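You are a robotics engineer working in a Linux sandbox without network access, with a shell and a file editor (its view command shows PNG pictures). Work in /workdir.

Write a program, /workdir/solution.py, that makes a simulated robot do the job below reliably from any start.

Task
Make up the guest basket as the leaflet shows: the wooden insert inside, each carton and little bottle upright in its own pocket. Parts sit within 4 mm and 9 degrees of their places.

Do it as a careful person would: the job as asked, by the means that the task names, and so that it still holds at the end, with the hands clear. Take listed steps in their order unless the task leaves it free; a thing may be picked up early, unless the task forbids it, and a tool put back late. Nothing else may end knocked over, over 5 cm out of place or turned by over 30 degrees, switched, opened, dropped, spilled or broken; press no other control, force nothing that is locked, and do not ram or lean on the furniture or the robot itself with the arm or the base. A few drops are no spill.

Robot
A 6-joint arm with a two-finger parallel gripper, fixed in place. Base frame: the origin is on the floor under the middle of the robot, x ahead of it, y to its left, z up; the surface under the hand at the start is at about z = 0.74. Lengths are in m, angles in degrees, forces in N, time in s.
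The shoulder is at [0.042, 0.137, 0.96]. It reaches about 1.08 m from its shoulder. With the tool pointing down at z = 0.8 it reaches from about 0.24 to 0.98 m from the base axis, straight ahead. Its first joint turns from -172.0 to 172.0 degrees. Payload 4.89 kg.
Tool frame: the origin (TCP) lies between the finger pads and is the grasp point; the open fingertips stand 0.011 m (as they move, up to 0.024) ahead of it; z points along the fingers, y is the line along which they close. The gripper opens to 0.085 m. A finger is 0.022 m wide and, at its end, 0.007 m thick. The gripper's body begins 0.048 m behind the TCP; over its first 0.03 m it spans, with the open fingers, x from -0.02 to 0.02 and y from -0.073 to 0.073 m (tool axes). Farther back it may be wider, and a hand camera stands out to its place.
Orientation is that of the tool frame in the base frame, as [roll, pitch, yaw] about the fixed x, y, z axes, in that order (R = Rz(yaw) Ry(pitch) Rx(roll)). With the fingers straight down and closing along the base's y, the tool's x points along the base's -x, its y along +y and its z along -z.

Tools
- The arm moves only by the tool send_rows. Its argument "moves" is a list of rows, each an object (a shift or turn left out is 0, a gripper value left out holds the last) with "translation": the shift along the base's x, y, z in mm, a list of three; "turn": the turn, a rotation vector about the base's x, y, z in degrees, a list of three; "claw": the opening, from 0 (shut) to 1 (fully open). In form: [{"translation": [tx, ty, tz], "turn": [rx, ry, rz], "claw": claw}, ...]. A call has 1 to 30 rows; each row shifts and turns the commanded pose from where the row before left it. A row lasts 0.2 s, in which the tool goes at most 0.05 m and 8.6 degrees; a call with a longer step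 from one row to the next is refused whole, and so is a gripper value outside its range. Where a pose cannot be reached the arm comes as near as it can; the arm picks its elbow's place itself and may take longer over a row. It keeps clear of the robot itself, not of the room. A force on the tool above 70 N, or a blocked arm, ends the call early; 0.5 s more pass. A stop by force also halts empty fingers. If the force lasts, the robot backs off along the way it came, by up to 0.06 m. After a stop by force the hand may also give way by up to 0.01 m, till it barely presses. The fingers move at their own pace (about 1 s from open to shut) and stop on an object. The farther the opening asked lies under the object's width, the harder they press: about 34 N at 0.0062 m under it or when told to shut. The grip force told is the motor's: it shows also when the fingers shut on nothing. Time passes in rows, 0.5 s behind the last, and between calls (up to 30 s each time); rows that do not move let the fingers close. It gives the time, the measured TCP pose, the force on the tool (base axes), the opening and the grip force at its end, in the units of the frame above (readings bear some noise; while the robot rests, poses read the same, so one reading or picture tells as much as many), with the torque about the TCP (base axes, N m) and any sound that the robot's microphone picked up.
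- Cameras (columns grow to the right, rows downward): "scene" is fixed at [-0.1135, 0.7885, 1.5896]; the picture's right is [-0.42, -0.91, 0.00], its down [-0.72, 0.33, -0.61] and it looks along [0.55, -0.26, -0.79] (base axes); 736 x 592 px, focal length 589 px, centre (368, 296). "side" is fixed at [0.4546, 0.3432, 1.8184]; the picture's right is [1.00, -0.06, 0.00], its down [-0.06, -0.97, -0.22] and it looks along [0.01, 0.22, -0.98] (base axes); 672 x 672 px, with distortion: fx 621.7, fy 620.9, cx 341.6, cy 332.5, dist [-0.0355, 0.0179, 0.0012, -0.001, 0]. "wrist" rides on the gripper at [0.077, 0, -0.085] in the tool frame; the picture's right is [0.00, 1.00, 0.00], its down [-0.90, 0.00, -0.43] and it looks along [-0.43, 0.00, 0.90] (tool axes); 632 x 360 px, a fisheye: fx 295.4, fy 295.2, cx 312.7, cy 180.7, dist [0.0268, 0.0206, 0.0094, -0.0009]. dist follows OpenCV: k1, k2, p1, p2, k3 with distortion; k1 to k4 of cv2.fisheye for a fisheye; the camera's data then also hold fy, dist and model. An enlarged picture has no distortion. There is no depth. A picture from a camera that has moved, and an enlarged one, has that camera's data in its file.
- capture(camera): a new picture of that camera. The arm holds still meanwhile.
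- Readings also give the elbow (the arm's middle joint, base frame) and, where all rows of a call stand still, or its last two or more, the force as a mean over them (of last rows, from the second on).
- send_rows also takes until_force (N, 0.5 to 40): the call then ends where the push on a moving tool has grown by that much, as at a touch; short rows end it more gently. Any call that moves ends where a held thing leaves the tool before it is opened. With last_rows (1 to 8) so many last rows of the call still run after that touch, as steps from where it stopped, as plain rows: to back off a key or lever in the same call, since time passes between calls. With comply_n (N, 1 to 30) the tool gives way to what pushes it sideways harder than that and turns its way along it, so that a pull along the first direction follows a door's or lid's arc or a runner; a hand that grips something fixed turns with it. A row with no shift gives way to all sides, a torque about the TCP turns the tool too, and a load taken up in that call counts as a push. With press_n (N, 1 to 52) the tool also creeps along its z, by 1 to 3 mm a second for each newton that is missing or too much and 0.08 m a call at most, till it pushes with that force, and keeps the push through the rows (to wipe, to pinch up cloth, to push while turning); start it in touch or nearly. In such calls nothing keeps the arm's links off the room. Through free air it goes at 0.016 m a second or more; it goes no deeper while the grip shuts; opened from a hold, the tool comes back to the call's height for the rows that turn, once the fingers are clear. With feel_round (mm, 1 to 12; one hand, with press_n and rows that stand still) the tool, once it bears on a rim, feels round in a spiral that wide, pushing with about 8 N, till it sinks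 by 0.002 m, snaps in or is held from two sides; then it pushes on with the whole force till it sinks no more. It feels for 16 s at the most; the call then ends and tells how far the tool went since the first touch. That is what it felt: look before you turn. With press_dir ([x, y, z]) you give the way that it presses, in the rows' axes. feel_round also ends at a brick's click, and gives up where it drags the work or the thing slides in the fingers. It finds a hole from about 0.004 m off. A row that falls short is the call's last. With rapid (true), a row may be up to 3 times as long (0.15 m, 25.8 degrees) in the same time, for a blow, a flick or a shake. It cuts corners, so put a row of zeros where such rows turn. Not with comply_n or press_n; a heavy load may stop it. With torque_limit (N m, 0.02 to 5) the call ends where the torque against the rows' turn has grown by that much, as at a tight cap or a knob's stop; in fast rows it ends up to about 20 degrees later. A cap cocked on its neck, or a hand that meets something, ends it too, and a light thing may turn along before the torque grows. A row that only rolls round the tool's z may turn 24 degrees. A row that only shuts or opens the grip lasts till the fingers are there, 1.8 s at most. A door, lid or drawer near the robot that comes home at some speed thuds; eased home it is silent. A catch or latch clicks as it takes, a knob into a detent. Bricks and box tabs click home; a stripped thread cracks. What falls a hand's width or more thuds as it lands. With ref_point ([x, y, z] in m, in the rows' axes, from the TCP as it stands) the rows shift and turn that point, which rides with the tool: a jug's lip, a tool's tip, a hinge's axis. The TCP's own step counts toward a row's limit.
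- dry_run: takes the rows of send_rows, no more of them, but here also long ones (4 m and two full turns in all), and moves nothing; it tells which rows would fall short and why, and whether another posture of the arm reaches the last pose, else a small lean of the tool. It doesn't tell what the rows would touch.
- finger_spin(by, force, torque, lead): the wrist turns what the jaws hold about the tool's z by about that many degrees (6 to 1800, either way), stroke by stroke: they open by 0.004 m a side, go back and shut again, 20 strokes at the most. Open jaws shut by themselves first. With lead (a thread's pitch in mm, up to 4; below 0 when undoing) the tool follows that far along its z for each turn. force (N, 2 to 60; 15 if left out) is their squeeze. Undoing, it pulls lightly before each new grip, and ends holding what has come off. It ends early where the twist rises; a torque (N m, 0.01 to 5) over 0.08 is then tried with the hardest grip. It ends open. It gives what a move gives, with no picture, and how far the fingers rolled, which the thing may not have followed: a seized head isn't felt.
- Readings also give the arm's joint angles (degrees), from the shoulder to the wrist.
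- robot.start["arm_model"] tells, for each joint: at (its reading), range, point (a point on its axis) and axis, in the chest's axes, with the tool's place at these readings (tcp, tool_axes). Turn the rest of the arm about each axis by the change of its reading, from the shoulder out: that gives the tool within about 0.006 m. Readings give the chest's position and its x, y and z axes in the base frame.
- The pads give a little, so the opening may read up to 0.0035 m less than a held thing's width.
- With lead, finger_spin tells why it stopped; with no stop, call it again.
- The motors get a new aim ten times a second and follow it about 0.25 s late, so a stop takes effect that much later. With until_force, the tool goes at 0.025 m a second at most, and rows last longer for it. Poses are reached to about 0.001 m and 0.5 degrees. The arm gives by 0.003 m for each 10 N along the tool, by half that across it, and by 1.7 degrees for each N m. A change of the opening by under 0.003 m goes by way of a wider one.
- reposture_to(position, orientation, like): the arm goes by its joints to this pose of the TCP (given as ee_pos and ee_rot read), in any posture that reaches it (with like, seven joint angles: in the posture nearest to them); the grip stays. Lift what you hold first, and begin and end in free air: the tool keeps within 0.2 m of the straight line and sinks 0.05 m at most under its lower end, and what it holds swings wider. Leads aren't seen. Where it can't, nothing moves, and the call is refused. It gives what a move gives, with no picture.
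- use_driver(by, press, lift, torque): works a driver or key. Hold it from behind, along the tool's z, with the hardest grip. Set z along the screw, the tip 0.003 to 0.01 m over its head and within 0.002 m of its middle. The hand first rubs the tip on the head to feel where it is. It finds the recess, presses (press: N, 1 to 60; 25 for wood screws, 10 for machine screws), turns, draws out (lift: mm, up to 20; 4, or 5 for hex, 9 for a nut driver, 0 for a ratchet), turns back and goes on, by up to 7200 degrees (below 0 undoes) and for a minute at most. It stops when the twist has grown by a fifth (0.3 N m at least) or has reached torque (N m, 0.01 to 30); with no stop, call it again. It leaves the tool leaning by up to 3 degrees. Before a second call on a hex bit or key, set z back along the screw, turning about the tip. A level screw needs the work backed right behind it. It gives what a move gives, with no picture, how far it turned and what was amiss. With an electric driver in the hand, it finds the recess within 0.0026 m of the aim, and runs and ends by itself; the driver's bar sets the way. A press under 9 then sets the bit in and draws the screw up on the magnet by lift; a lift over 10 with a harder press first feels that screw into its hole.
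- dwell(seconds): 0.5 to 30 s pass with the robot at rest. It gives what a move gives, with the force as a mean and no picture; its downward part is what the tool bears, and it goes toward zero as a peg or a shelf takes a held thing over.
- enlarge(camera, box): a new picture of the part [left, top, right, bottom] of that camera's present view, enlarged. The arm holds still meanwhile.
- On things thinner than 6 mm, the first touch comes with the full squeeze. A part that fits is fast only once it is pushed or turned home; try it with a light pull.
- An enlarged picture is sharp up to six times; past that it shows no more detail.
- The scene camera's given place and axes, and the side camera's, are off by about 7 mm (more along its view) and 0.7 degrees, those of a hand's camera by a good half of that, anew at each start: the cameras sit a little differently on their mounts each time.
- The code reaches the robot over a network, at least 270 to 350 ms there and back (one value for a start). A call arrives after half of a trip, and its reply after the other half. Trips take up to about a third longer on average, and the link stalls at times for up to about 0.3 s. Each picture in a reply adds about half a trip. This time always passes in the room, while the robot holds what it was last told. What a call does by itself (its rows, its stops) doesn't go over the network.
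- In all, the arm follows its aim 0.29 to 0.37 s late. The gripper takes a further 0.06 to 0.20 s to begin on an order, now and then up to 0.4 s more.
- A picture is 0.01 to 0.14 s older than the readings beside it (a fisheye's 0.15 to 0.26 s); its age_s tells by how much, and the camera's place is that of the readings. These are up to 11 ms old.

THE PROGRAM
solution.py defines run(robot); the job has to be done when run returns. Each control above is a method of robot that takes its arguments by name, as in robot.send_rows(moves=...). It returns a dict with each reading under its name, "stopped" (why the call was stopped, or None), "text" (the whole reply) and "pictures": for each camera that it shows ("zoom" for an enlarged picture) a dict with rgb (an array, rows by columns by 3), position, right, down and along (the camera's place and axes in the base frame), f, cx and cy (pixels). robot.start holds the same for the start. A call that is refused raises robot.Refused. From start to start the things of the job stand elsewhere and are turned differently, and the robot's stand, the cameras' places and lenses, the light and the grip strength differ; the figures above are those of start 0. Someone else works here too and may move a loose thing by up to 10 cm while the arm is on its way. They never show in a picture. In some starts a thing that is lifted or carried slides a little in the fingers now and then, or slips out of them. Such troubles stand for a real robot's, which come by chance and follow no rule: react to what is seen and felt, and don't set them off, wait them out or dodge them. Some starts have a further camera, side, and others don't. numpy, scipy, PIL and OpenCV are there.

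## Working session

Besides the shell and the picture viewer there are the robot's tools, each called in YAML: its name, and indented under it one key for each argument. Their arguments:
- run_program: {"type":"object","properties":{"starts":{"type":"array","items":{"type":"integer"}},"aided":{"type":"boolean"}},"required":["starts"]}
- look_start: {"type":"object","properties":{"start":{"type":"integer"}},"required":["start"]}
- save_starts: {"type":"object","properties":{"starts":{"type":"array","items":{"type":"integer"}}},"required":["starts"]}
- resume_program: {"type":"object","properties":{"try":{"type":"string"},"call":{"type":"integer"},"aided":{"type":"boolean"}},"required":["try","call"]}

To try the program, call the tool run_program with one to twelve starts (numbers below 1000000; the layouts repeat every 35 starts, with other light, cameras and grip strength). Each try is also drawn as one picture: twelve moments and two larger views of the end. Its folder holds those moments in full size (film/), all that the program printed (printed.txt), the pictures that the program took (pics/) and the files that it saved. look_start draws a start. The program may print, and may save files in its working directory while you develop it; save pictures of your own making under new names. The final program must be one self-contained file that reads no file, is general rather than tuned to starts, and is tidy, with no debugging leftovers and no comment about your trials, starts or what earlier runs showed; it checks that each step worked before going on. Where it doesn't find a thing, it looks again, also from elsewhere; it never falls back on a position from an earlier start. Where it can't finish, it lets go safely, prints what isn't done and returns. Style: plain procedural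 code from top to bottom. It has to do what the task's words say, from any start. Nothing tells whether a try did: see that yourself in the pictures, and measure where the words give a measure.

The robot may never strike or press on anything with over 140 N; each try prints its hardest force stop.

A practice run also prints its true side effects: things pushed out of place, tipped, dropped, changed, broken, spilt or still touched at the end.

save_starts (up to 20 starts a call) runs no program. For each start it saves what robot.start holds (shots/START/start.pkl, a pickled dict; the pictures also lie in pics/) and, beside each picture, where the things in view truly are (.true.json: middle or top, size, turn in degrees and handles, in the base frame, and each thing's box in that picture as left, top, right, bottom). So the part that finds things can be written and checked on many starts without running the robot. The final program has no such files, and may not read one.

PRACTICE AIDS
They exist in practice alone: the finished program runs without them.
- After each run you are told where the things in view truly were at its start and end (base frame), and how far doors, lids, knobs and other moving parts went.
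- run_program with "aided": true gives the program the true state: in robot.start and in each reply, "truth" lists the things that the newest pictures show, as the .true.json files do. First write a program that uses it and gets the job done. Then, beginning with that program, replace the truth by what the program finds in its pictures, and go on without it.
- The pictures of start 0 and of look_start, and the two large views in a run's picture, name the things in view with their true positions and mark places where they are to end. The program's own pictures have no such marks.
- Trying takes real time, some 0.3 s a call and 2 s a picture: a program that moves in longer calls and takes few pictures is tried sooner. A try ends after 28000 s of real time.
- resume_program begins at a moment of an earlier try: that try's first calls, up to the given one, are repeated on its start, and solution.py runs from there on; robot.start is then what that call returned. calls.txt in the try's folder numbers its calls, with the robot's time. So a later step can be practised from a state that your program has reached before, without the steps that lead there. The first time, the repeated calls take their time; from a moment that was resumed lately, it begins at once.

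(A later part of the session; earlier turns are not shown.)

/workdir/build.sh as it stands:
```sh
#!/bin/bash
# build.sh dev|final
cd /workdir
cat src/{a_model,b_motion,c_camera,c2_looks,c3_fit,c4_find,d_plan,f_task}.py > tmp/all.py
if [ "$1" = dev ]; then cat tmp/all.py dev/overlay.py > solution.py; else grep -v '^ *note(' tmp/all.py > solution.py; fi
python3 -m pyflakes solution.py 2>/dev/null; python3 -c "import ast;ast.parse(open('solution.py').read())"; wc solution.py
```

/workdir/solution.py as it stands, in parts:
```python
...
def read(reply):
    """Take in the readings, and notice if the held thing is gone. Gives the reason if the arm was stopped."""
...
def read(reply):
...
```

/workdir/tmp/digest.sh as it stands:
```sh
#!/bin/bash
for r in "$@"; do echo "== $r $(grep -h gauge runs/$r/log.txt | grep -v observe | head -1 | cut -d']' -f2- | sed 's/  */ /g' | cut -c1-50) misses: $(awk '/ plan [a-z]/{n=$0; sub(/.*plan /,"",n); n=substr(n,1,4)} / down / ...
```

run_program:
  starts: [0,1,2,3,4,5,6,7,8,9,10,11]
  aided: true

```text
start 0: the program ran to its end; ended at 139 s after 64 calls; force stops 0; side effects: none; picture: runs/032_start0/film.png
truly, at the start (base frame, m): guest basket middle [0.331, 0.509, 0.784], turned 42.0 degrees; wooden insert middle [0.551, 0.697, 0.773], turned 168.0 degrees; guest soap carton middle [0.795, 0.534, 0.766], turned -25.0 degrees; shower cap carton middle [0.801, 0.309, 0.776], turned 144.0 degrees; dental kit carton middle [0.566, 0.417, 0.748], turned 28.0 degrees; comb carton middle [0.671, 0.501, 0.748], turned 16.0 degrees; guest shampoo miniature middle [0.312, 0.728, 0.767], turned 72.0 degrees; guest conditioner miniature middle [0.38, 0.761, 0.767], turned 102.0 degrees; guest bath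 gel miniature middle [0.177, 0.841, 0.767], turned -32.0 degrees; guest lotion miniature middle [0.218, 0.881, 0.767], turned -39.0 degrees
truly, at the end (base frame, m): guest basket middle [0.321, 0.508, 0.784], turned 41.0 degrees; wooden insert middle [0.321, 0.508, 0.778], turned 41.0 degrees; guest soap carton middle [0.795, 0.534, 0.766], turned -25.0 degrees; shower cap carton middle [0.801, 0.309, 0.776], turned 144.0 degrees; dental kit carton middle [0.566, 0.417, 0.748], turned 28.0 degrees; comb carton middle [0.671, 0.501, 0.748], turned 16.0 degrees; guest shampoo miniature middle [0.312, 0.728, 0.767], turned 72.0 degrees; guest conditioner miniature middle [0.38, 0.761, 0.767], turned 102.0 degrees; guest bath gel miniature middle [0.177, 0.841, 0.767], turned -32.0 degrees; guest lotion miniature middle [0.218, 0.881, 0.767], turned -39.0 degrees
The guest basket is made up.

start 1: the program ran to its end; ended at 137 s after 64 calls; force stops 0; side effects: none; picture: runs/032_start1/film.png
truly, at the start (base frame, m): guest basket middle [0.471, 0.601, 0.784], turned -42.0 degrees; wooden insert middle [0.309, 0.789, 0.773], turned -60.0 degrees; guest soap carton middle [0.648, 0.495, 0.766], turned 81.0 degrees; shower cap carton middle [0.772, 0.425, 0.776], turned 77.0 degrees; dental kit carton middle [0.481, 0.34, 0.748], turned 54.0 degrees; comb carton middle [0.634, 0.398, 0.748], turned 38.0 degrees; guest shampoo miniature middle [0.104, 0.611, 0.767], turned 12.0 degrees; guest conditioner miniature middle [0.266, 0.512, 0.767], turned 78.0 degrees; guest bath gel miniature middle [0.192, 0.609, 0.767], turned 158.0 degrees; guest lotion miniature middle [0.055, 0.818, 0.767], turned -23.0 degrees
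truly, at the end (base frame, m): guest basket middle [0.484, 0.579, 0.784], turned -42.0 degrees; wooden insert middle [0.483, 0.579, 0.778], turned -42.0 degrees; guest soap carton middle [0.648, 0.495, 0.766], turned 81.0 degrees; shower cap carton middle [0.772, 0.425, 0.776], turned 77.0 degrees; dental kit carton middle [0.481, 0.34, 0.748], turned 54.0 degrees; comb carton middle [0.634, 0.398, 0.748], turned 38.0 degrees; guest shampoo miniature middle [0.104, 0.611, 0.767], turned 12.0 degrees; guest conditioner miniature middle [0.266, 0.512, 0.767], turned 78.0 degrees; guest bath gel miniature middle [0.192, 0.609, 0.767], turned 158.0 degrees; guest lotion miniature middle [0.055, 0.818, 0.767], turned -23.0 degrees
The guest basket is made up.

start 2: the program ran to its end; ended at 136 s after 64 calls; force stops 0; side effects: none; picture: runs/032_start2/film.png
truly, at the start (base frame, m): guest basket middle [0.559, 0.612, 0.784], turned -42.0 degrees; wooden insert middle [0.38, 0.811, 0.773], turned -33.0 degrees; guest soap carton middle [0.449, 0.464, 0.766], turned -26.0 degrees; shower cap carton middle [0.733, 0.435, 0.776], turned 132.0 degrees; dental kit carton middle [0.543, 0.341, 0.748], turned 32.0 degrees; comb carton middle [0.724, 0.368, 0.748], turned 48.0 degrees; guest shampoo miniature middle [0.169, 0.811, 0.767], turned 50.0 degrees; guest conditioner miniature middle [0.321, 0.941, 0.767], turned 57.0 degrees; guest bath gel miniature middle [0.351, 0.59, 0.767], turned -75.0 degrees; guest lotion miniature middle [0.251, 0.941, 0.767], turned -139.0 degrees
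truly, at the end (base frame, m): guest basket middle [0.559, 0.612, 0.784], turned -42.0 degrees; wooden insert middle [0.559, 0.611, 0.778], turned -42.0 degrees; guest soap carton middle [0.449, 0.464, 0.766], turned -26.0 degrees; shower cap carton middle [0.733, 0.435, 0.776], turned 132.0 degrees; dental kit carton middle [0.543, 0.341, 0.748], turned 32.0 degrees; comb carton middle [0.724, 0.368, 0.748], turned 48.0 degrees; guest shampoo miniature middle [0.169, 0.811, 0.767], turned 50.0 degrees; guest conditioner miniature middle [0.321, 0.941, 0.767], turned 57.0 degrees; guest bath gel miniature middle [0.351, 0.59, 0.767], turned -75.0 degrees; guest lotion miniature middle [0.251, 0.941, 0.767], turned -139.0 degrees
The guest basket is made up.

start 3: the program ran to its end; ended at 130 s after 64 calls; force stops 0; side effects: none; picture: runs/032_start3/film.png
truly, at the start (base frame, m): guest basket middle [0.528, 0.562, 0.784], turned -26.0 degrees; wooden insert middle [0.385, 0.801, 0.773], turned 34.0 degrees; guest soap carton middle [0.769, 0.44, 0.766], turned 147.0 degrees; shower cap carton middle [0.434, 0.316, 0.776], turned -59.0 degrees; dental kit carton middle [0.674, 0.25, 0.748], turned 58.0 degrees; comb carton middle [0.712, 0.357, 0.748], turned 53.0 degrees; guest shampoo miniature middle [0.172, 0.51, 0.767], turned 174.0 degrees; guest conditioner miniature middle [0.285, 0.695, 0.767], turned 101.0 degrees; guest bath gel miniature middle [0.244, 0.751, 0.767], turned 53.0 degrees; guest lotion miniature middle [0.225, 0.856, 0.767], turned -15.0 degrees
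truly, at the end (base frame, m): guest basket middle [0.531, 0.555, 0.784], turned -28.0 degrees; wooden insert middle [0.532, 0.554, 0.778], turned -28.0 degrees; guest soap carton middle [0.769, 0.44, 0.766], turned 147.0 degrees; shower cap carton middle [0.434, 0.316, 0.776], turned -59.0 degrees; dental kit carton middle [0.674, 0.25, 0.748], turned 58.0 degrees; comb carton middle [0.712, 0.357, 0.748], turned 53.0 degrees; guest shampoo miniature middle [0.172, 0.51, 0.767], turned 174.0 degrees; guest conditioner miniature middle [0.285, 0.695, 0.767], turned 101.0 degrees; guest bath gel miniature middle [0.244, 0.751, 0.767], turned 53.0 degrees; guest lotion miniature middle [0.225, 0.856, 0.767], turned -15.0 degrees
The guest basket is made up.

start 4: the program ran to its end; ended at 134 s after 64 calls; force stops 0; side effects: none; picture: runs/032_start4/film.png
truly, at the start (base frame, m): guest basket middle [0.304, 0.546, 0.784], turned 138.0 degrees; wooden insert middle [0.346, 0.908, 0.773], turned 123.0 degrees; guest soap carton middle [0.658, 0.551, 0.766], turned -120.0 degrees; shower cap carton middle [0.565, 0.636, 0.776], turned 174.0 degrees; dental kit carton middle [0.558, 0.387, 0.748], turned 75.0 degrees; comb carton middle [0.6, 0.499, 0.748], turned 41.0 degrees; guest shampoo miniature middle [0.604, 0.717, 0.767], turned -141.0 degrees; guest conditioner miniature middle [0.148, 0.626, 0.767], turned -131.0 degrees; guest bath gel miniature middle [0.111, 0.935, 0.767], turned 9.0 degrees; guest lotion miniature middle [0.3, 0.763, 0.767], turned 180.0 degrees
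truly, at the end (base frame, m): guest basket middle [0.303, 0.543, 0.784], turned 139.0 degrees; wooden insert middle [0.304, 0.542, 0.778], turned -41.0 degrees; guest soap carton middle [0.658, 0.551, 0.766], turned -120.0 degrees; shower cap carton middle [0.565, 0.636, 0.776], turned 174.0 degrees; dental kit carton middle [0.558, 0.387, 0.748], turned 75.0 degrees; comb carton middle [0.6, 0.499, 0.748], turned 41.0 degrees; guest shampoo miniature middle [0.604, 0.717, 0.767], turned -141.0 degrees; guest conditioner miniature middle [0.148, 0.626, 0.767], turned -131.0 degrees; guest bath gel miniature middle [0.111, 0.935, 0.767], turned 9.0 degrees; guest lotion miniature middle [0.3, 0.763, 0.767], turned 180.0 degrees
The guest basket is made up.

start 5: the program ran to its end; ended at 137 s after 67 calls; force stops 0; side effects: none; picture: runs/032_start5/film.png
truly, at the start (base frame, m): guest basket middle [0.6, 0.622, 0.784], turned 119.0 degrees; wooden insert middle [0.429, 0.934, 0.773], turned 86.0 degrees; guest soap carton middle [0.594, 0.311, 0.766], turned 10.0 degrees; shower cap carton middle [0.828, 0.474, 0.776], turned -84.0 degrees; dental kit carton middle [0.723, 0.306, 0.748], turned 48.0 degrees; comb carton middle [0.767, 0.363, 0.748], turned 45.0 degrees; guest shampoo miniature middle [0.337, 0.637, 0.767], turned -158.0 degrees; guest conditioner miniature middle [0.42, 0.729, 0.767], turned 129.0 degrees; guest bath gel miniature middle [0.245, 0.535, 0.767], turned 100.0 degrees; guest lotion miniature middle [0.289, 0.661, 0.767], turned -166.0 degrees
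truly, at the end (base frame, m): guest basket middle [0.623, 0.534, 0.784], turned 120.0 degrees; wooden insert middle [0.623, 0.533, 0.778], turned -61.0 degrees; guest soap carton middle [0.594, 0.311, 0.766], turned 10.0 degrees; shower cap carton middle [0.828, 0.474, 0.776], turned -84.0 degrees; dental kit carton middle [0.723, 0.306, 0.748], turned 48.0 degrees; comb carton middle [0.767, 0.363, 0.748], turned 45.0 degrees; guest shampoo miniature middle [0.337, 0.637, 0.767], turned -158.0 degrees; guest conditioner miniature middle [0.42, 0.729, 0.767], turned 129.0 degrees; guest bath gel miniature middle [0.245, 0.535, 0.767], turned 100.0 degrees; guest lotion miniature middle [0.289, 0.661, 0.767], turned -166.0 degrees
The guest basket is made up.

start 6: the program ran to its end; ended at 160 s after 75 calls; force stops 0; side effects: none; picture: runs/032_start6/film.png
truly, at the start (base frame, m): guest basket middle [0.506, 0.5, 0.784], turned -49.0 degrees; wooden insert middle [0.404, 0.753, 0.773], turned -39.0 degrees; guest soap carton middle [0.539, 0.189, 0.766], turned 49.0 degrees; shower cap carton middle [0.716, 0.42, 0.776], turned 82.0 degrees; dental kit carton middle [0.611, 0.258, 0.748], turned 38.0 degrees; comb carton middle [0.699, 0.312, 0.748], turned 30.0 degrees; guest shampoo miniature middle [0.235, 0.822, 0.767], turned 122.0 degrees; guest conditioner miniature middle [0.174, 0.748, 0.767], turned 57.0 degrees; guest bath gel miniature middle [0.225, 0.706, 0.767], turned 161.0 degrees; guest lotion miniature middle [0.626, 0.62, 0.767], turned 130.0 degrees
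truly, at the end (base frame, m): guest basket middle [0.506, 0.459, 0.784], turned -35.0 degrees; wooden insert middle [0.506, 0.459, 0.778], turned -35.0 degrees; guest soap carton middle [0.539, 0.189, 0.766], turned 49.0 degrees; shower cap carton middle [0.716, 0.42, 0.776], turned 82.0 degrees; dental kit carton middle [0.611, 0.258, 0.748], turned 38.0 degrees; comb carton middle [0.699, 0.312, 0.748], turned 30.0 degrees; guest shampoo miniature middle [0.235, 0.822, 0.767], turned 122.0 degrees; guest conditioner miniature middle [0.174, 0.748, 0.767], turned 57.0 degrees; guest bath gel miniature middle [0.225, 0.706, 0.767], turned 161.0 degrees; guest lotion miniature middle [0.626, 0.62, 0.767], turned 130.0 degrees
The guest basket is made up.

start 7: the program ran to its end; ended at 133 s after 64 calls; force stops 0; side effects: none; picture: runs/032_start7/film.png
truly, at the start (base frame, m): guest basket middle [0.591, 0.501, 0.784], turned -46.0 degrees; wooden insert middle [0.405, 0.683, 0.773], turned -43.0 degrees; guest soap carton middle [0.503, 0.303, 0.766], turned 112.0 degrees; shower cap carton middle [0.665, 0.633, 0.776], turned -31.0 degrees; dental kit carton middle [0.662, 0.206, 0.748], turned 70.0 degrees; comb carton middle [0.79, 0.334, 0.748], turned 24.0 degrees; guest shampoo miniature middle [0.305, 0.536, 0.767], turned -160.0 degrees; guest conditioner miniature middle [0.358, 0.499, 0.767], turned -60.0 degrees; guest bath gel miniature middle [0.43, 0.419, 0.767], turned -34.0 degrees; guest lotion miniature middle [0.384, 0.851, 0.767], turned 65.0 degrees
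truly, at the end (base frame, m): guest basket middle [0.594, 0.497, 0.784], turned -45.0 degrees; wooden insert middle [0.594, 0.498, 0.778], turned -45.0 degrees; guest soap carton middle [0.503, 0.303, 0.766], turned 112.0 degrees; shower cap carton middle [0.665, 0.633, 0.776], turned -31.0 degrees; dental kit carton middle [0.662, 0.206, 0.748], turned 70.0 degrees; comb carton middle [0.79, 0.334, 0.748], turned 24.0 degrees; guest shampoo miniature middle [0.305, 0.536, 0.767], turned -160.0 degrees; guest conditioner miniature middle [0.358, 0.499, 0.767], turned -60.0 degrees; guest bath gel miniature middle [0.43, 0.419, 0.767], turned -34.0 degrees; guest lotion miniature middle [0.384, 0.851, 0.767], turned 65.0 degrees
The guest basket is made up.

start 8: the program ran to its end; ended at 131 s after 64 calls; force stops 0; side effects: none; picture: runs/032_start8/film.png
truly, at the start (base frame, m): guest basket middle [0.538, 0.474, 0.784], turned -34.0 degrees; wooden insert middle [0.39, 0.674, 0.773], turned -38.0 degrees; guest soap carton middle [0.733, 0.375, 0.766], turned -102.0 degrees; shower cap carton middle [0.818, 0.162, 0.776], turned 121.0 degrees; dental kit carton middle [0.534, 0.194, 0.748], turned 31.0 degrees; comb carton middle [0.698, 0.263, 0.748], turned 51.0 degrees; guest shampoo miniature middle [0.309, 0.376, 0.767], turned -15.0 degrees; guest conditioner miniature middle [0.263, 0.76, 0.767], turned -141.0 degrees; guest bath gel miniature middle [0.286, 0.569, 0.767], turned 67.0 degrees; guest lotion miniature middle [0.184, 0.727, 0.767], turned 50.0 degrees
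truly, at the end (base frame, m): guest basket middle [0.538, 0.474, 0.784], turned -34.0 degrees; wooden insert middle [0.539, 0.473, 0.778], turned -34.0 degrees; guest soap carton middle [0.733, 0.375, 0.766], turned -102.0 degrees; shower cap carton middle [0.818, 0.162, 0.776], turned 121.0 degrees; dental kit carton middle [0.534, 0.194, 0.748], turned 31.0 degrees; comb carton middle [0.698, 0.263, 0.748], turned 51.0 degrees; guest shampoo miniature middle [0.309, 0.376, 0.767], turned -15.0 degrees; guest conditioner miniature middle [0.263, 0.76, 0.767], turned -141.0 degrees; guest bath gel miniature middle [0.286, 0.569, 0.767], turned 67.0 degrees; guest lotion miniature middle [0.184, 0.727, 0.767], turned 50.0 degrees
The guest basket is made up.

start 9: the program ran to its end; ended at 138 s after 64 calls; force stops 0; side effects: none; picture: runs/032_start9/film.png
truly, at the start (base frame, m): guest basket middle [0.492, 0.56, 0.784], turned -42.0 degrees; wooden insert middle [0.345, 0.781, 0.773], turned -27.0 degrees; guest soap carton middle [0.471, 0.266, 0.766], turned 122.0 degrees; shower cap carton middle [0.757, 0.557, 0.776], turned 4.0 degrees; dental kit carton middle [0.616, 0.274, 0.748], turned 49.0 degrees; comb carton middle [0.691, 0.347, 0.748], turned 58.0 degrees; guest shampoo miniature middle [0.1, 0.807, 0.767], turned 155.0 degrees; guest conditioner miniature middle [0.143, 0.835, 0.767], turned -155.0 degrees; guest bath gel miniature middle [0.233, 0.931, 0.767], turned 120.0 degrees; guest lotion miniature middle [0.223, 0.448, 0.767], turned 41.0 degrees
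truly, at the end (base frame, m): guest basket middle [0.5, 0.54, 0.784], turned -40.0 degrees; wooden insert middle [0.499, 0.54, 0.778], turned -41.0 degrees; guest soap carton middle [0.471, 0.266, 0.766], turned 122.0 degrees; shower cap carton middle [0.757, 0.557, 0.776], turned 4.0 degrees; dental kit carton middle [0.616, 0.274, 0.748], turned 49.0 degrees; comb carton middle [0.691, 0.347, 0.748], turned 58.0 degrees; guest shampoo miniature middle [0.1, 0.807, 0.767], turned 155.0 degrees; guest conditioner miniature middle [0.143, 0.835, 0.767], turned -155.0 degrees; guest bath gel miniature middle [0.233, 0.931, 0.767], turned 120.0 degrees; guest lotion miniature middle [0.223, 0.448, 0.767], turned 41.0 degrees
The guest basket is made up.

start 10: the program ran to its end; ended at 153 s after 75 calls; force stops 0; side effects: none; picture: runs/032_start10/film.png
truly, at the start (base frame, m): guest basket middle [0.397, 0.441, 0.784], turned -139.0 degrees; wooden insert middle [0.307, 0.694, 0.773], turned 32.0 degrees; guest soap carton middle [0.536, 0.556, 0.766], turned 42.0 degrees; shower cap carton middle [0.574, 0.495, 0.776], turned -68.0 degrees; dental kit carton middle [0.535, 0.254, 0.748], turned 45.0 degrees; comb carton middle [0.67, 0.325, 0.748], turned 61.0 degrees; guest shampoo miniature middle [0.259, 0.548, 0.767], turned -49.0 degrees; guest conditioner miniature middle [0.053, 0.698, 0.767], turned 113.0 degrees; guest bath gel miniature middle [0.253, 0.868, 0.767], turned 31.0 degrees; guest lotion miniature middle [0.197, 0.581, 0.767], turned 157.0 degrees
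truly, at the end (base frame, m): guest basket middle [0.397, 0.426, 0.784], turned -141.0 degrees; wooden insert middle [0.396, 0.426, 0.778], turned 39.0 degrees; guest soap carton middle [0.536, 0.556, 0.766], turned 42.0 degrees; shower cap carton middle [0.574, 0.495, 0.776], turned -68.0 degrees; dental kit carton middle [0.535, 0.254, 0.748], turned 45.0 degrees; comb carton middle [0.67, 0.325, 0.748], turned 61.0 degrees; guest shampoo miniature middle [0.259, 0.548, 0.767], turned -49.0 degrees; guest conditioner miniature middle [0.053, 0.698, 0.767], turned 113.0 degrees; guest bath gel miniature middle [0.253, 0.868, 0.767], turned 31.0 degrees; guest lotion miniature middle [0.197, 0.581, 0.767], turned 157.0 degrees
The guest basket is made up.

start 11: the program ran to its end; ended at 140 s after 64 calls; force stops 0; side effects: none; picture: runs/032_start11/film.png
truly, at the start (base frame, m): guest basket middle [0.312, 0.434, 0.784], turned -136.0 degrees; wooden insert middle [0.375, 0.773, 0.773], turned -45.0 degrees; guest soap carton middle [0.721, 0.422, 0.766], turned 112.0 degrees; shower cap carton middle [0.843, 0.606, 0.776], turned -87.0 degrees; dental kit carton middle [0.517, 0.3, 0.748], turned 14.0 degrees; comb carton middle [0.651, 0.353, 0.748], turned 61.0 degrees; guest shampoo miniature middle [0.238, 0.593, 0.767], turned -101.0 degrees; guest conditioner miniature middle [0.535, 0.592, 0.767], turned 163.0 degrees; guest bath gel miniature middle [0.154, 0.693, 0.767], turned -114.0 degrees; guest lotion miniature middle [0.508, 0.666, 0.767], turned -36.0 degrees
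truly, at the end (base frame, m): guest basket middle [0.312, 0.434, 0.784], turned -136.0 degrees; wooden insert middle [0.312, 0.433, 0.778], turned 44.0 degrees; guest soap carton middle [0.721, 0.422, 0.766], turned 112.0 degrees; shower cap carton middle [0.843, 0.606, 0.776], turned -87.0 degrees; dental kit carton middle [0.517, 0.3, 0.748], turned 14.0 degrees; comb carton middle [0.651, 0.353, 0.748], turned 61.0 degrees; guest shampoo miniature middle [0.238, 0.593, 0.767], turned -101.0 degrees; guest conditioner miniature middle [0.535, 0.592, 0.767], turned 163.0 degrees; guest bath gel miniature middle [0.154, 0.693, 0.767], turned -114.0 degrees; guest lotion miniature middle [0.508, 0.666, 0.767], turned -36.0 degrees
The guest basket is made up.
```

```bash
cd /workdir && tmp/digest.sh $(ls runs | grep ^032) | cut -c1-170; cat runs/032_start5/log.txt | sed -n '30,80p' | cut -c1-170
```

```text
== 032_start0  gauge [-0.2 0.2 0.4] [-0.3 0.1 -0. ] (0.850799348 misses: 
[ 61.2 23 17] !! MOVED basket [-9. -1. 0.] tilt 0 hand at [ -2.5 16.5 129.2]
[ 61.2 23 17] !! SLID insert [17.7 5.4 98.2]
[ 61.2 23 17] !! INJECT insert 19 24 58.04
[ 62.9 24 17] !! DROPPED insert [328.6 525.6 913.1]
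[ 70.5 29 17] observe basket r 0.88 sh 1.00 change 8.8mm 0.9deg err [ 0.1 -0.2 0. ] tilt 0.0/0 <notice_changes #13
[ 70.5 29 18] observe insert r 0.87 sh 0.84 err [ 0.2 -0.1 0. ] tilt 0.0/0 <search #13
== 032_start1  gauge [ 0. -0.6 -0.1] [0.2 0.3 0. ] (0.6087316142 misses: 
[ 56.5 23 13] !! MOVED basket [ 13. -22. 0.] tilt 0 hand at [-28.7 72.3 133.9]
[ 56.5 23 13] !! SLID insert [-20.4 84.9 108.3]
[ 56.5 23 13] !! INJECT insert 7 14 142.47
[ 58.3 24 13] !! DROPPED insert [442.1 673.4 917.5]
[ 65.5 29 14] observe basket r 0.86 sh 1.00 change 25.5mm 0.5deg err [-0.6 -0. 0. ] tilt 0.0/0 <notice_changes #13
[ 65.5 29 16] observe insert r 0.88 sh 0.87 err [0.4 0.1 0. ] tilt 0.0/0 <search #13
== 032_start10  gauge [-0.2 0. -0.2] [-0.2 -0.1 0. ] (0.126446104 misses: 
[ 44.4 17 14] !! MOVED insert [ 89. -28. 0.] tilt 0 hand at [-7.3 10.7 68.3]
[ 44.4 19 15] observe insert r 0.06 sh 0.82 change 0.6mm 0.6deg err [-89. 28.1 0. ] tilt 0.0/0 <<<<< <take #10
[ 44.4 19 15] take insert False opening 31.4
[ 53.4 24 17] observe insert r 0.88 sh 1.00 err [-0. -0.1 0. ] tilt 0.0/0 <search #13
[ 75.0 34 19] !! MOVED basket [ 0. -15. 0.] tilt 0 hand at [ 7.2 85.6 135.4]
[ 75.0 34 19] !! SLID insert [-94.3 66.6 109.9]
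[ 75.0 34 19] !! INJECT insert 6 13 148.44
[ 76.8 35 19] !! DROPPED insert [404.2 526.7 919.6]
[ 84.7 40 19] observe basket r 0.87 sh 1.00 change 14.9mm 2.0deg err [-0.1 -0.2 0. ] tilt 0.0/0 <notice_changes #20
[ 84.7 40 23] observe insert r 0.79 sh 1.00 err [-0.4 -0.1 -0.7] tilt 0.7/0 <search #20
== 032_start11  gauge [ 0.1 -0.1 0.3] [0.2 0.3 0. ] (0.7431981648 misses: 
[ 61.8 23 16] !! SLID insert [-54.8 65.6 127.8]
[ 61.8 23 16] HEARD thud
[ 61.8 23 16] !! INJECT insert 10 19 190.94
[ 63.6 24 16] !! DROPPED insert [361.1 567.3 938.9]
[ 71.2 29 17] observe insert r 0.86 sh 1.00 err [-0.5 0.2 0. ] tilt 0.0/0 <search #13
== 032_start2  gauge [0.5 0.4 0.4] [-0.3 0.1 0. ] (0.67989409511 misses: 
[ 57.2 23 15] !! SLID insert [-22.1 91.7 105. ]
[ 57.2 23 15] !! INJECT insert 7 15 166.91
[ 59.0 24 15] !! DROPPED insert [511.2 708.3 914. ]
[ 65.8 29 16] observe insert r 0.88 sh 1.00 err [-0.5 0.5 0. ] tilt 0.0/0 <search #13
[134.5 64 25] observe dental kit r 0.87 sh 0.93 change 3.2mm 0.4deg err [2.4 1.7 0.4] tilt 90.0/90 <<<<< <inspect #30
== 032_start3  gauge [-0.9 -0.6 -0.4] [0.1 0.3 0. ] (1.384813939 misses: 
[ 56.5 23 14] !! MOVED basket [ 3. -7. 0.] tilt 0 hand at [-18.9 78.9 131.9]
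[ 56.5 23 14] !! SLID insert [ 13. 112.3 106.3]
[ 56.5 23 14] !! INJECT insert 8 15 139.98
[ 58.2 24 14] !! DROPPED insert [508.9 641. 915.9]
[ 65.3 29 15] observe basket r 0.88 sh 1.00 change 7.8mm 1.6deg err [-0.2 0.3 0. ] tilt 0.0/0 <notice_changes #13
[ 65.3 29 16] observe insert r 0.85 sh 0.94 err [-0.4 -0.4 0. ] tilt 0.0/0 <search #13
== 032_start4  gauge [0.2 0.2 0. ] [-0.1 0.2 0. ] (0.58521446542 misses: 
[ 60.8 23 15] !! MOVED basket [-1. -3. 0.] tilt 0 hand at [ 10.2 19.1 128.3]
[ 60.8 23 15] !! SLID insert [13.3 -3.6 98.1]
[ 60.8 23 15] !! INJECT insert 24 29 68.06
[ 62.5 24 15] !! DROPPED insert [314.3 565.2 912.4]
[ 69.8 29 16] observe basket r 0.88 sh 1.00 change 3.8mm 1.6deg err [-0.2 -0.3 0. ] tilt 0.0/0 <notice_changes #13
[ 69.8 29 17] observe insert r 0.83 sh 0.83 err [ 0.3 -0.3 0. ] tilt 0.0/0 <search #13
== 032_start5  gauge [0.2 0.4 0.5] [ 0.1 -0. 0. ] (0.67497101740 misses: 
[ 57.5 23 15] !! MOVED basket [ 3. -5. 0.] tilt 0 hand at [-54.3 137.1 150.1]
[ 57.5 23 15] !! SLID insert [ 56.3 28.1 114.8]
[ 57.5 23 15] !! INJECT insert 15 28 181.74
[ 58.9 24 15] !! DROPPED insert [545.4 759.4 934.1]
[ 66.0 29 16] observe basket r 0.84 sh 1.00 change 6.2mm 0.8deg err [-0.1 -0.4 0. ] tilt 0.0/0 <notice_changes #13
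[ 66.0 29 18] observe insert r 0.90 sh 0.95 err [0.6 0.2 0. ] tilt 0.0/0 <search #13
[ 77.9 33 20] !! MOVED basket [ 20. -84. 0.] tilt 0 hand at [-95.4 160.3 56.8]
== 032_start6  gauge [0.2 0.4 0.4] [0.1 0.1 0. ] (0.373575048616 misses: 
[ 45.9 17 14] !! MOVED insert [-34. 92. 0.] tilt 0 hand at [ 8.1 8.5 67.8]
[ 45.9 19 15] observe insert r 0.05 sh 0.96 change 3.4mm 3.0deg err [ 31. -91.9 0. ] tilt 0.0/0 <<<<< <take #10
[ 45.9 19 15] take insert False opening 32.1
[ 55.3 24 17] observe insert r 0.87 sh 1.00 err [-0.3 0.4 0. ] tilt 0.0/0 <search #13
[ 79.7 34 18] !! MOVED basket [ 0. -41. 0.] tilt 0 hand at [ 6.8 45.4 129.6]
[ 79.7 34 18] !! SLID insert [-22.2 89.7 82.3]
[ 79.7 34 18] !! INJECT insert 12 18 106.38
[ 81.3 35 18] !! DROPPED insert [512.7 545.7 913.6]
[ 88.6 40 19] observe basket r 0.83 sh 1.00 change 41.7mm 13.3deg err [ 0.2 -0.4 0. ] tilt 0.0/0 <notice_changes #20
[ 88.6 40 22] observe insert r 0.81 sh 1.00 err [ 0.3 0.6 -0.3] tilt 26.7/27 <search #20
== 032_start7  gauge [0. 0.3 0.4] [-0.1 0.1 0. ] (0.952157906890 misses: 
[ 55.8 23 14] !! MOVED basket [ 3. -4. 0.] tilt 0 hand at [-40.8 66.8 127.1]
[ 55.8 23 14] !! SLID insert [-13.8 100.7 100.7]
[ 55.8 23 14] !! INJECT insert 7 14 146.75
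[ 57.6 24 14] !! DROPPED insert [550.2 567.8 910.9]
[ 64.7 29 14] observe basket r 0.85 sh 1.00 change 5.1mm 1.0deg err [0.6 0.1 0. ] tilt 0.0/0 <notice_changes #13
[ 64.7 29 16] observe insert r 0.86 sh 0.88 err [ 0.6 -0.2 0. ] tilt 0.0/0 <search #13
== 032_start8  gauge [ 0.3 -0.2 0.2] [-0.2 -0. 0. ] (1.318147651 misses: 
[ 53.8 23 13] !! SLID insert [ -9.8 96.6 105.5]
[ 53.8 23 13] HEARD thud
[ 53.8 23 13] !! INJECT insert 6 14 173.34
[ 55.6 24 13] !! DROPPED insert [491.7 575.6 914.9]
[ 62.2 29 15] observe insert r 0.89 sh 1.00 err [0. 0.1 0. ] tilt 0.0/0 <search #13
== 032_start9  gauge [ 0.9 -0.3 0.6] [-0. 0.3 0. ] (0.6427965810 misses: 
[ 58.4 23 15] !! MOVED basket [ 8. -20. 0.] tilt 0 hand at [-33.3 102.9 130.9]
[ 58.4 23 15] !! SLID insert [-36.5 73.9 105. ]
[ 58.4 23 15] !! INJECT insert 7 15 164.64
[ 60.2 24 15] !! DROPPED insert [458.5 663.2 914.8]
[ 67.6 29 16] observe basket r 0.88 sh 1.00 change 21.5mm 2.3deg err [-0.1 -0.4 0. ] tilt 0.0/0 <notice_changes #13
[ 67.6 29 17] observe insert r 0.84 sh 0.99 err [ 0.4 -0.4 0. ] tilt 0.0/0 <search #13
[ 52.9  22  15] lower insert 24.35 354.08 0
[ 57.5  23  15] !! MOVED basket [ 3. -5.  0.] tilt 0 hand at [-54.3 137.1 150.1]
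[ 57.5  23  15] !! SLID insert [ 56.3  28.1 114.8]
[ 57.5  23  15] !! INJECT insert 15 28 181.74
[ 58.9  24  15] !! DROPPED insert [545.4 759.4 934.1]
[ 58.9  24  15] !! TRAVEL failed in lower [606.8 633.6 910.8]
[ 58.9  24  15] next insert True 1
[ 66.0  29  16]    observe basket r 0.84 sh 1.00  change 6.2mm 0.8deg err [-0.1 -0.4  0. ] tilt 0.0/0 <notice_changes #13
[ 66.0  29  18]    observe insert r 0.90 sh 0.95   err [0.6 0.2 0. ] tilt 0.0/0 <search #13
[ 66.0  29  18] next insert True 1.5
[ 66.0  29  19] plan insert home cost 1.5 tilt 15 w 19.0 32.0 at [-1.   8.2 69.8] back [ 0.  0. 30.]
[ 72.7  32  19]    observe insert r 0.89 sh 0.89  change 0.8mm 0.0deg err [ 0.6 -0.7  0. ] tilt 0.0/0 <take #15
[ 77.9  33  20] !! MOVED basket [ 20. -84.   0.] tilt 0 hand at [-95.4 160.3  56.8]
[ 77.9  35  20]    observe insert r 0.88 sh 0.77  change 0.1mm 0.0deg err [ 0.7 -0.6  0. ] tilt 0.0/0 <take #17
[ 85.7  38  20] take insert True opening 18.4
[ 85.7  38  20] lower insert 4.59 199.77 0
[ 90.5  41  22]    grip insert r 0.92 sh 0.93 (0.92) change 0.7mm 0.2deg err [-0.9 -1.1  0. ] tilt 0.2/0 <measure_held #19
[ 90.5  41  22]    observe basket r 0.76 sh 0.40  change 85.6mm 0.2deg err [-1.2  0.   0. ] tilt 0.0/0 <measure_held #19
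[ 90.5  41  22] lower insert 97.0 83.44 0
[ 95.4  44  24]    grip insert r 0.91 sh 0.93 (0.91) change 0.7mm 0.3deg err [-0.7 -1.2  0.6] tilt 0.2/0 <measure_held #21
[ 95.4  44  24]    observe basket r 0.77 sh 0.73  change 0.8mm 0.3deg err [-0.8 -0.6  0. ] tilt 0.0/0 <measure_held #21
[ 95.4  44  24] lower insert 97.64 0.33 0
[101.8  48  25]    grip insert r 0.91 sh 0.93 (0.91) change 0.7mm 0.2deg err [-0.4 -0.4 -0. ] tilt 0.2/0 <measure_held #23
[101.8  48  25]    observe basket r 0.77 sh 0.64  change 0.3mm 0.2deg err [-1.  -0.4  0. ] tilt 0.0/0 <measure_held #23
[101.8  48  25] lower insert 68.97 0.4 0
[110.0  50  25] down [0.5 0.  0. ] True
[115.1  55  26]    observe insert r 0.89 sh 1.00  change 0.4mm 0.2deg err [-0.9 -0.   0. ] tilt 0.0/0 <let_go #25
[127.2  62  27]    observe insert r 0.83 sh 0.93  change 0.8mm 0.1deg err [-0.1  0.2  0. ] tilt 0.0/0 <gauge #29
[127.2  62  27]    observe basket r 0.79 sh 0.98  change 1.8mm 0.1deg err [ 0.3 -0.2  0. ] tilt 0.0/0 <gauge #29
[127.2  62  27] gauge [0.2 0.4 0.5] [ 0.1 -0.   0. ] (0.6749710174037863, 0.4194202088010831)
[136.3  67  28]    observe basket r 0.86 sh 1.00  change 0.3mm 0.2deg err [ 0.1 -0.4  0. ] tilt 0.0/0 <inspect #32
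[136.3  67  28]    observe insert r 0.84 sh 1.00  change 0.5mm 0.0deg err [-0.4 -0.1  0. ] tilt 0.0/0 <inspect #32
[136.3  67  28]    observe comb r 0.87 sh 1.00  change 0.7mm 0.1deg err [-0.8 -0.1 -0.1] tilt 90.0/90 <inspect #32
[136.3  67  28]    observe dental kit r 0.85 sh 1.00  change 0.4mm 0.0deg err [ 0.3 -0.2  0.4] tilt 90.0/90 <inspect #32
[136.3  67  28]    observe shower cap r 0.93 sh 1.00  change 0.9mm 0.5deg err [-0.4 -0.1 -0.1] tilt 0.0/0 <inspect #32
[136.3  67  28]    observe soap r 0.82 sh 1.00  change 0.6mm 0.6deg err [-0.6 -0.3 -0.1] tilt 0.0/0 <inspect #32
[136.3  67  29]    observe shampoo r 0.74 sh 1.00  change 1.0mm 0.0deg err [ 0.4 -1.   0.5] tilt 0.0/0 <inspect #32
[136.3  67  29]    observe conditioner r 0.80 sh 1.00  change 0.6mm 0.0deg err [ 0.6 -0.3  0.5] tilt 0.0/0 <inspect #32
[136.3  67  29]    observe lotion r 0.83 sh 0.91  change 0.7mm 0.0deg err [ 0.2 -0.6  0.5] tilt 0.0/0 <inspect #32
[136.3  67  29] END {'insert': [0.9, 0.2]}
```

```bash
cd /workdir && ./build.sh final && awk 'length>120' solution.py | wc -l; grep -n -i -E "note\(|truth|trial|start[0-9]|debug|open\(|import " solution.py; cat > tmp/lint.py <<'E'
import ast,builtins,re,symtable
src=open('solution.py').read(); t=ast.parse(src)
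top=set()
for n in t.body:
    if isinstance(n,ast.FunctionDef): 
        if n.name in top: print('dup',n.name)
        top.add(n.name)
    elif isinstance(n,ast.Assign):
        for x in ast.walk(n):
            if isinstance(x,ast.Name) and isinstance(x.ctx,ast.Store): top.add(x.id)
    elif isinstance(n,(ast.Import,ast.ImportFrom)):
        for a in n.names: top.add(a.asname or a.name)
loads={x.id for x in ast.walk(t) if isinstance(x,ast.Name) and isinstance(x.ctx,ast.Load)}
print('unused',top-loads)
def walk(s):
    for y in s.get_symbols():
        if s.get_type()!='module' and y.is_global() and y.get_name() not in top and not hasattr(builtins,y.get_name()): print('undefined',s.get_name(),y.get_name())
        if s.get_type()=='function' and y.is_local() and y.get_name() in top: print('shadow',s.get_name(),y.get_name())
    for c in s.get_children(): walk(c)
walk(symtable.symtable(src,'s','exec'))
for f in ast.walk(t):
    if isinstance(f,ast.FunctionDef):
        st={x.id for x in ast.walk(f) if isinstance(x,ast.Name) and isinstance(x.ctx,ast.Store)}|{a.arg for a in f.args.args}
        ld={x.id for x in ast.walk(f) if isinstance(x,ast.Name) and isinstance(x.ctx,ast.Load)}
        if st-ld-{'_'}: print('unused local',f.name,st-ld-{'_'})
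E
python3 tmp/lint.py; cat src/c_camera.py
```

```text
 1769 11067 84763 solution.py
0
6:from functools import lru_cache
7:from itertools import permutations, product
9:import cv2
10:import numpy as np
11:from scipy.spatial.transform import Rotation
unused {'run'}


# ---------------------------------------------------------------- the cameras

MOUNT = frame((77, 0, -84.5), (0, -25.5, 0)) @ frame(turn=(0, 0, 90))  # the hand's camera, as built
MOUNT_DOUBTS = {"wrist": np.diag([4, 4, 4, 0.4, 0.4, 0.4]), "scene": np.diag([10, 10, 15, 0.8, 0.8, 0.8])}
SCENE_PLAY = np.diag([0.5, 0.5, 0, 0, 0, 0])


def given_pose(picture):
    pose = frame(np.array(picture["position"]) * 1000)
    pose[:3, :3] = Rotation.from_matrix(np.stack([picture[axis] for axis in ("right", "down", "along")], 1)).as_matrix()
    return pose


def enlarged(source, box):
    reply = state["robot"].enlarge(camera=source, box=[int(value) for value in box])
    return make_view(source, reply["pictures"]["zoom"])


def wrist_view():
    rows, columns = state["robot"].start["pictures"]["wrist"]["rgb"].shape[:2]
    return enlarged("wrist", [(columns - rows) / 2, 0, (columns + rows) / 2, rows])


def scene_view(points=None):
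    """The scene camera's picture: all of it, or enlarged round these points."""
    whole = state["robot"].start["pictures"]["scene"]
    rows, columns = whole["rgb"].shape[:2]
    if points is None:
        return enlarged("scene", [0, 0, columns, rows])
    lens = {"f": whole["f"], "centre": np.array([whole["cx"], whole["cy"]])}
    pixels = pixels_of(lens, moved(inverse(state["mounts"]["scene"]), points))
    half = min(max(62, np.ptp(pixels, axis=0).max() / 2 + 15), rows / 2)
    centre = np.clip((pixels.min(axis=0) + pixels.max(axis=0)) / 2, half, (columns - half, rows - half))
    return enlarged("scene", [*(centre - half), *(centre + half)])


def make_view(source, picture):
    """A picture made ready for measuring, with the robot's state when it was taken."""
    view = {"source": source, "tool": state["tool"], "held": state["held"], "f": picture["f"],
            "centre": np.array([picture["cx"], picture["cy"]]) - 0.5, "tones": tones(source, picture["rgb"]),
            "soft": cv2.GaussianBlur(picture["rgb"].astype(np.float32), (0, 0), 0.7)}
    view["clear"] = clear_of_robot(view, picture["rgb"].shape[:2])
    return view


def preview(source, tool):
    """A coarse view without a picture, to tell what a camera would see with the tool at this pose."""
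    f, centre = 110.0, np.array([75, 75])
    if source == "scene":
        whole = state["robot"].start["pictures"]["scene"]
        f, centre = whole["f"] / 2, np.array(whole["rgb"].shape[1::-1]) // 4
    view = {"source": source, "tool": tool, "held": state["held"], "f": f, "centre": centre}
    view["clear"] = clear_of_robot(view, 2 * centre[::-1])
    return view


def camera(view):
    mount = state["mounts"][view["source"]]
    return view["tool"] @ mount if view["source"] == "wrist" else mount


def pixels_of(view, local):
    return local[..., :2] / np.maximum(local[..., 2:], 5.0) * view["f"] + view["centre"]


def project(view, points):
    return pixels_of(view, moved(inverse(camera(view)), points))


def clear_of_robot(view, shape):
    """The part of a picture that the robot doesn't cover."""
    mask = np.ones(shape, np.uint8)
    hand = hand_solids(state["opening"], fingertip(state["opening"]))
    parts = [moved(view["tool"], skin(solid, 8)[0]) for solid in hand]
    if view["source"] == "wrist":
        parts = parts[:11]
    elif joints(view["tool"]) is not None:
        ring = 65 * circle(16) @ camera(view)[:3, :3].T
        parts += [centre + ring for centre in arm_points(view["tool"])]
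    for points in parts:
        local = moved(inverse(camera(view)), points)
        pixels = np.round(pixels_of(view, local[local[:, 2] > 20])).astype(np.int32)
        if len(pixels):
            cv2.fillConvexPoly(mask, cv2.convexHull(pixels), 0)
    mask[[0, -1]] = mask[:, [0, -1]] = 0
    return cv2.erode(mask, np.ones((7, 7), np.uint8))


def lookup(image, pixels):
    rows, columns = image.shape[:2]
    cells = np.round(pixels).astype(int)
    return image[np.clip(cells[..., 1], 0, rows - 1), np.clip(cells[..., 0], 0, columns - 1)]


def in_sight(view, points, skip=()):
    """Which points lie in the picture with nothing known in front of them."""
    seen = lookup(view["clear"], project(view, points)) > 0
    things = dict(world, **({view["held"]: view["tool"] @ state["grip"]} if view["held"] else {}))
    ways, along = unit(camera(view)[:3, 3] - points), np.arange(2, 260, 5.0)
    for name, pose in things.items():
        passing = np.linalg.norm(np.cross(middle(name, pose) - points, ways), axis=1) < extent(name)
        tested = np.flatnonzero(seen & passing)
        if name in skip or not len(tested):
            continue
        rays = points[tested, None] + ways[tested, None] * along[:, None]
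        room = depth_outside(name, pose, rays.reshape(-1, 3)).reshape(len(tested), -1)
        seen[tested] = (room > np.minimum(along / 12 - 0.5, 1.5)).all(axis=1)
    return seen


def aimed(point, azimuth, elevation, range_=0.0, roll=0.0):
    """The tool's pose that has the hand's camera look at a point, from the given direction and range."""
    eye = frame(point, (0, 0, azimuth)) @ frame(turn=(0, elevation - 90, 0)) @ frame((0, 0, range_))
    return eye @ DOWN @ frame(turn=(0, 0, 90 + roll)) @ inverse(MOUNT)


def look(points, range_, earlier=()):
    """The earlier views and one more, from a clear place unlike theirs that shows most of these points."""
    centre, now, blank = points.mean(axis=0), joints(state["tool"]), preview("wrist", state["tool"])
    options = []
    for turn, elevation, farther in product(range(-150, 151, 30), (82, 68, 54), (0, 1)):
        tool = aimed(centre, heading(centre - AXIS) + turn, elevation, range_ + 90 * farther)
        if not reachable(tool) or underside(tool) < TABLE + 25 or gap(*moving_points(tool)) < 15:
            continue
        alike = sum(max(0, 1 - size(turn_between(tool, view["tool"])) / 70) for view in earlier)
        hidden = 1 - in_sight(dict(blank, tool=tool), points).mean()
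        effort = np.abs(joints(tool) - now).max() / 400 + abs(joints(tool)[5]) / 900
        options.append((2 * hidden + alike + effort + abs(elevation - 68) / 200 + farther / 2, len(options), tool))
    for _, _, tool in sorted(options)[:8]:
        if travel(tool):
            return [*earlier, wrist_view()]
    return list(earlier)
```

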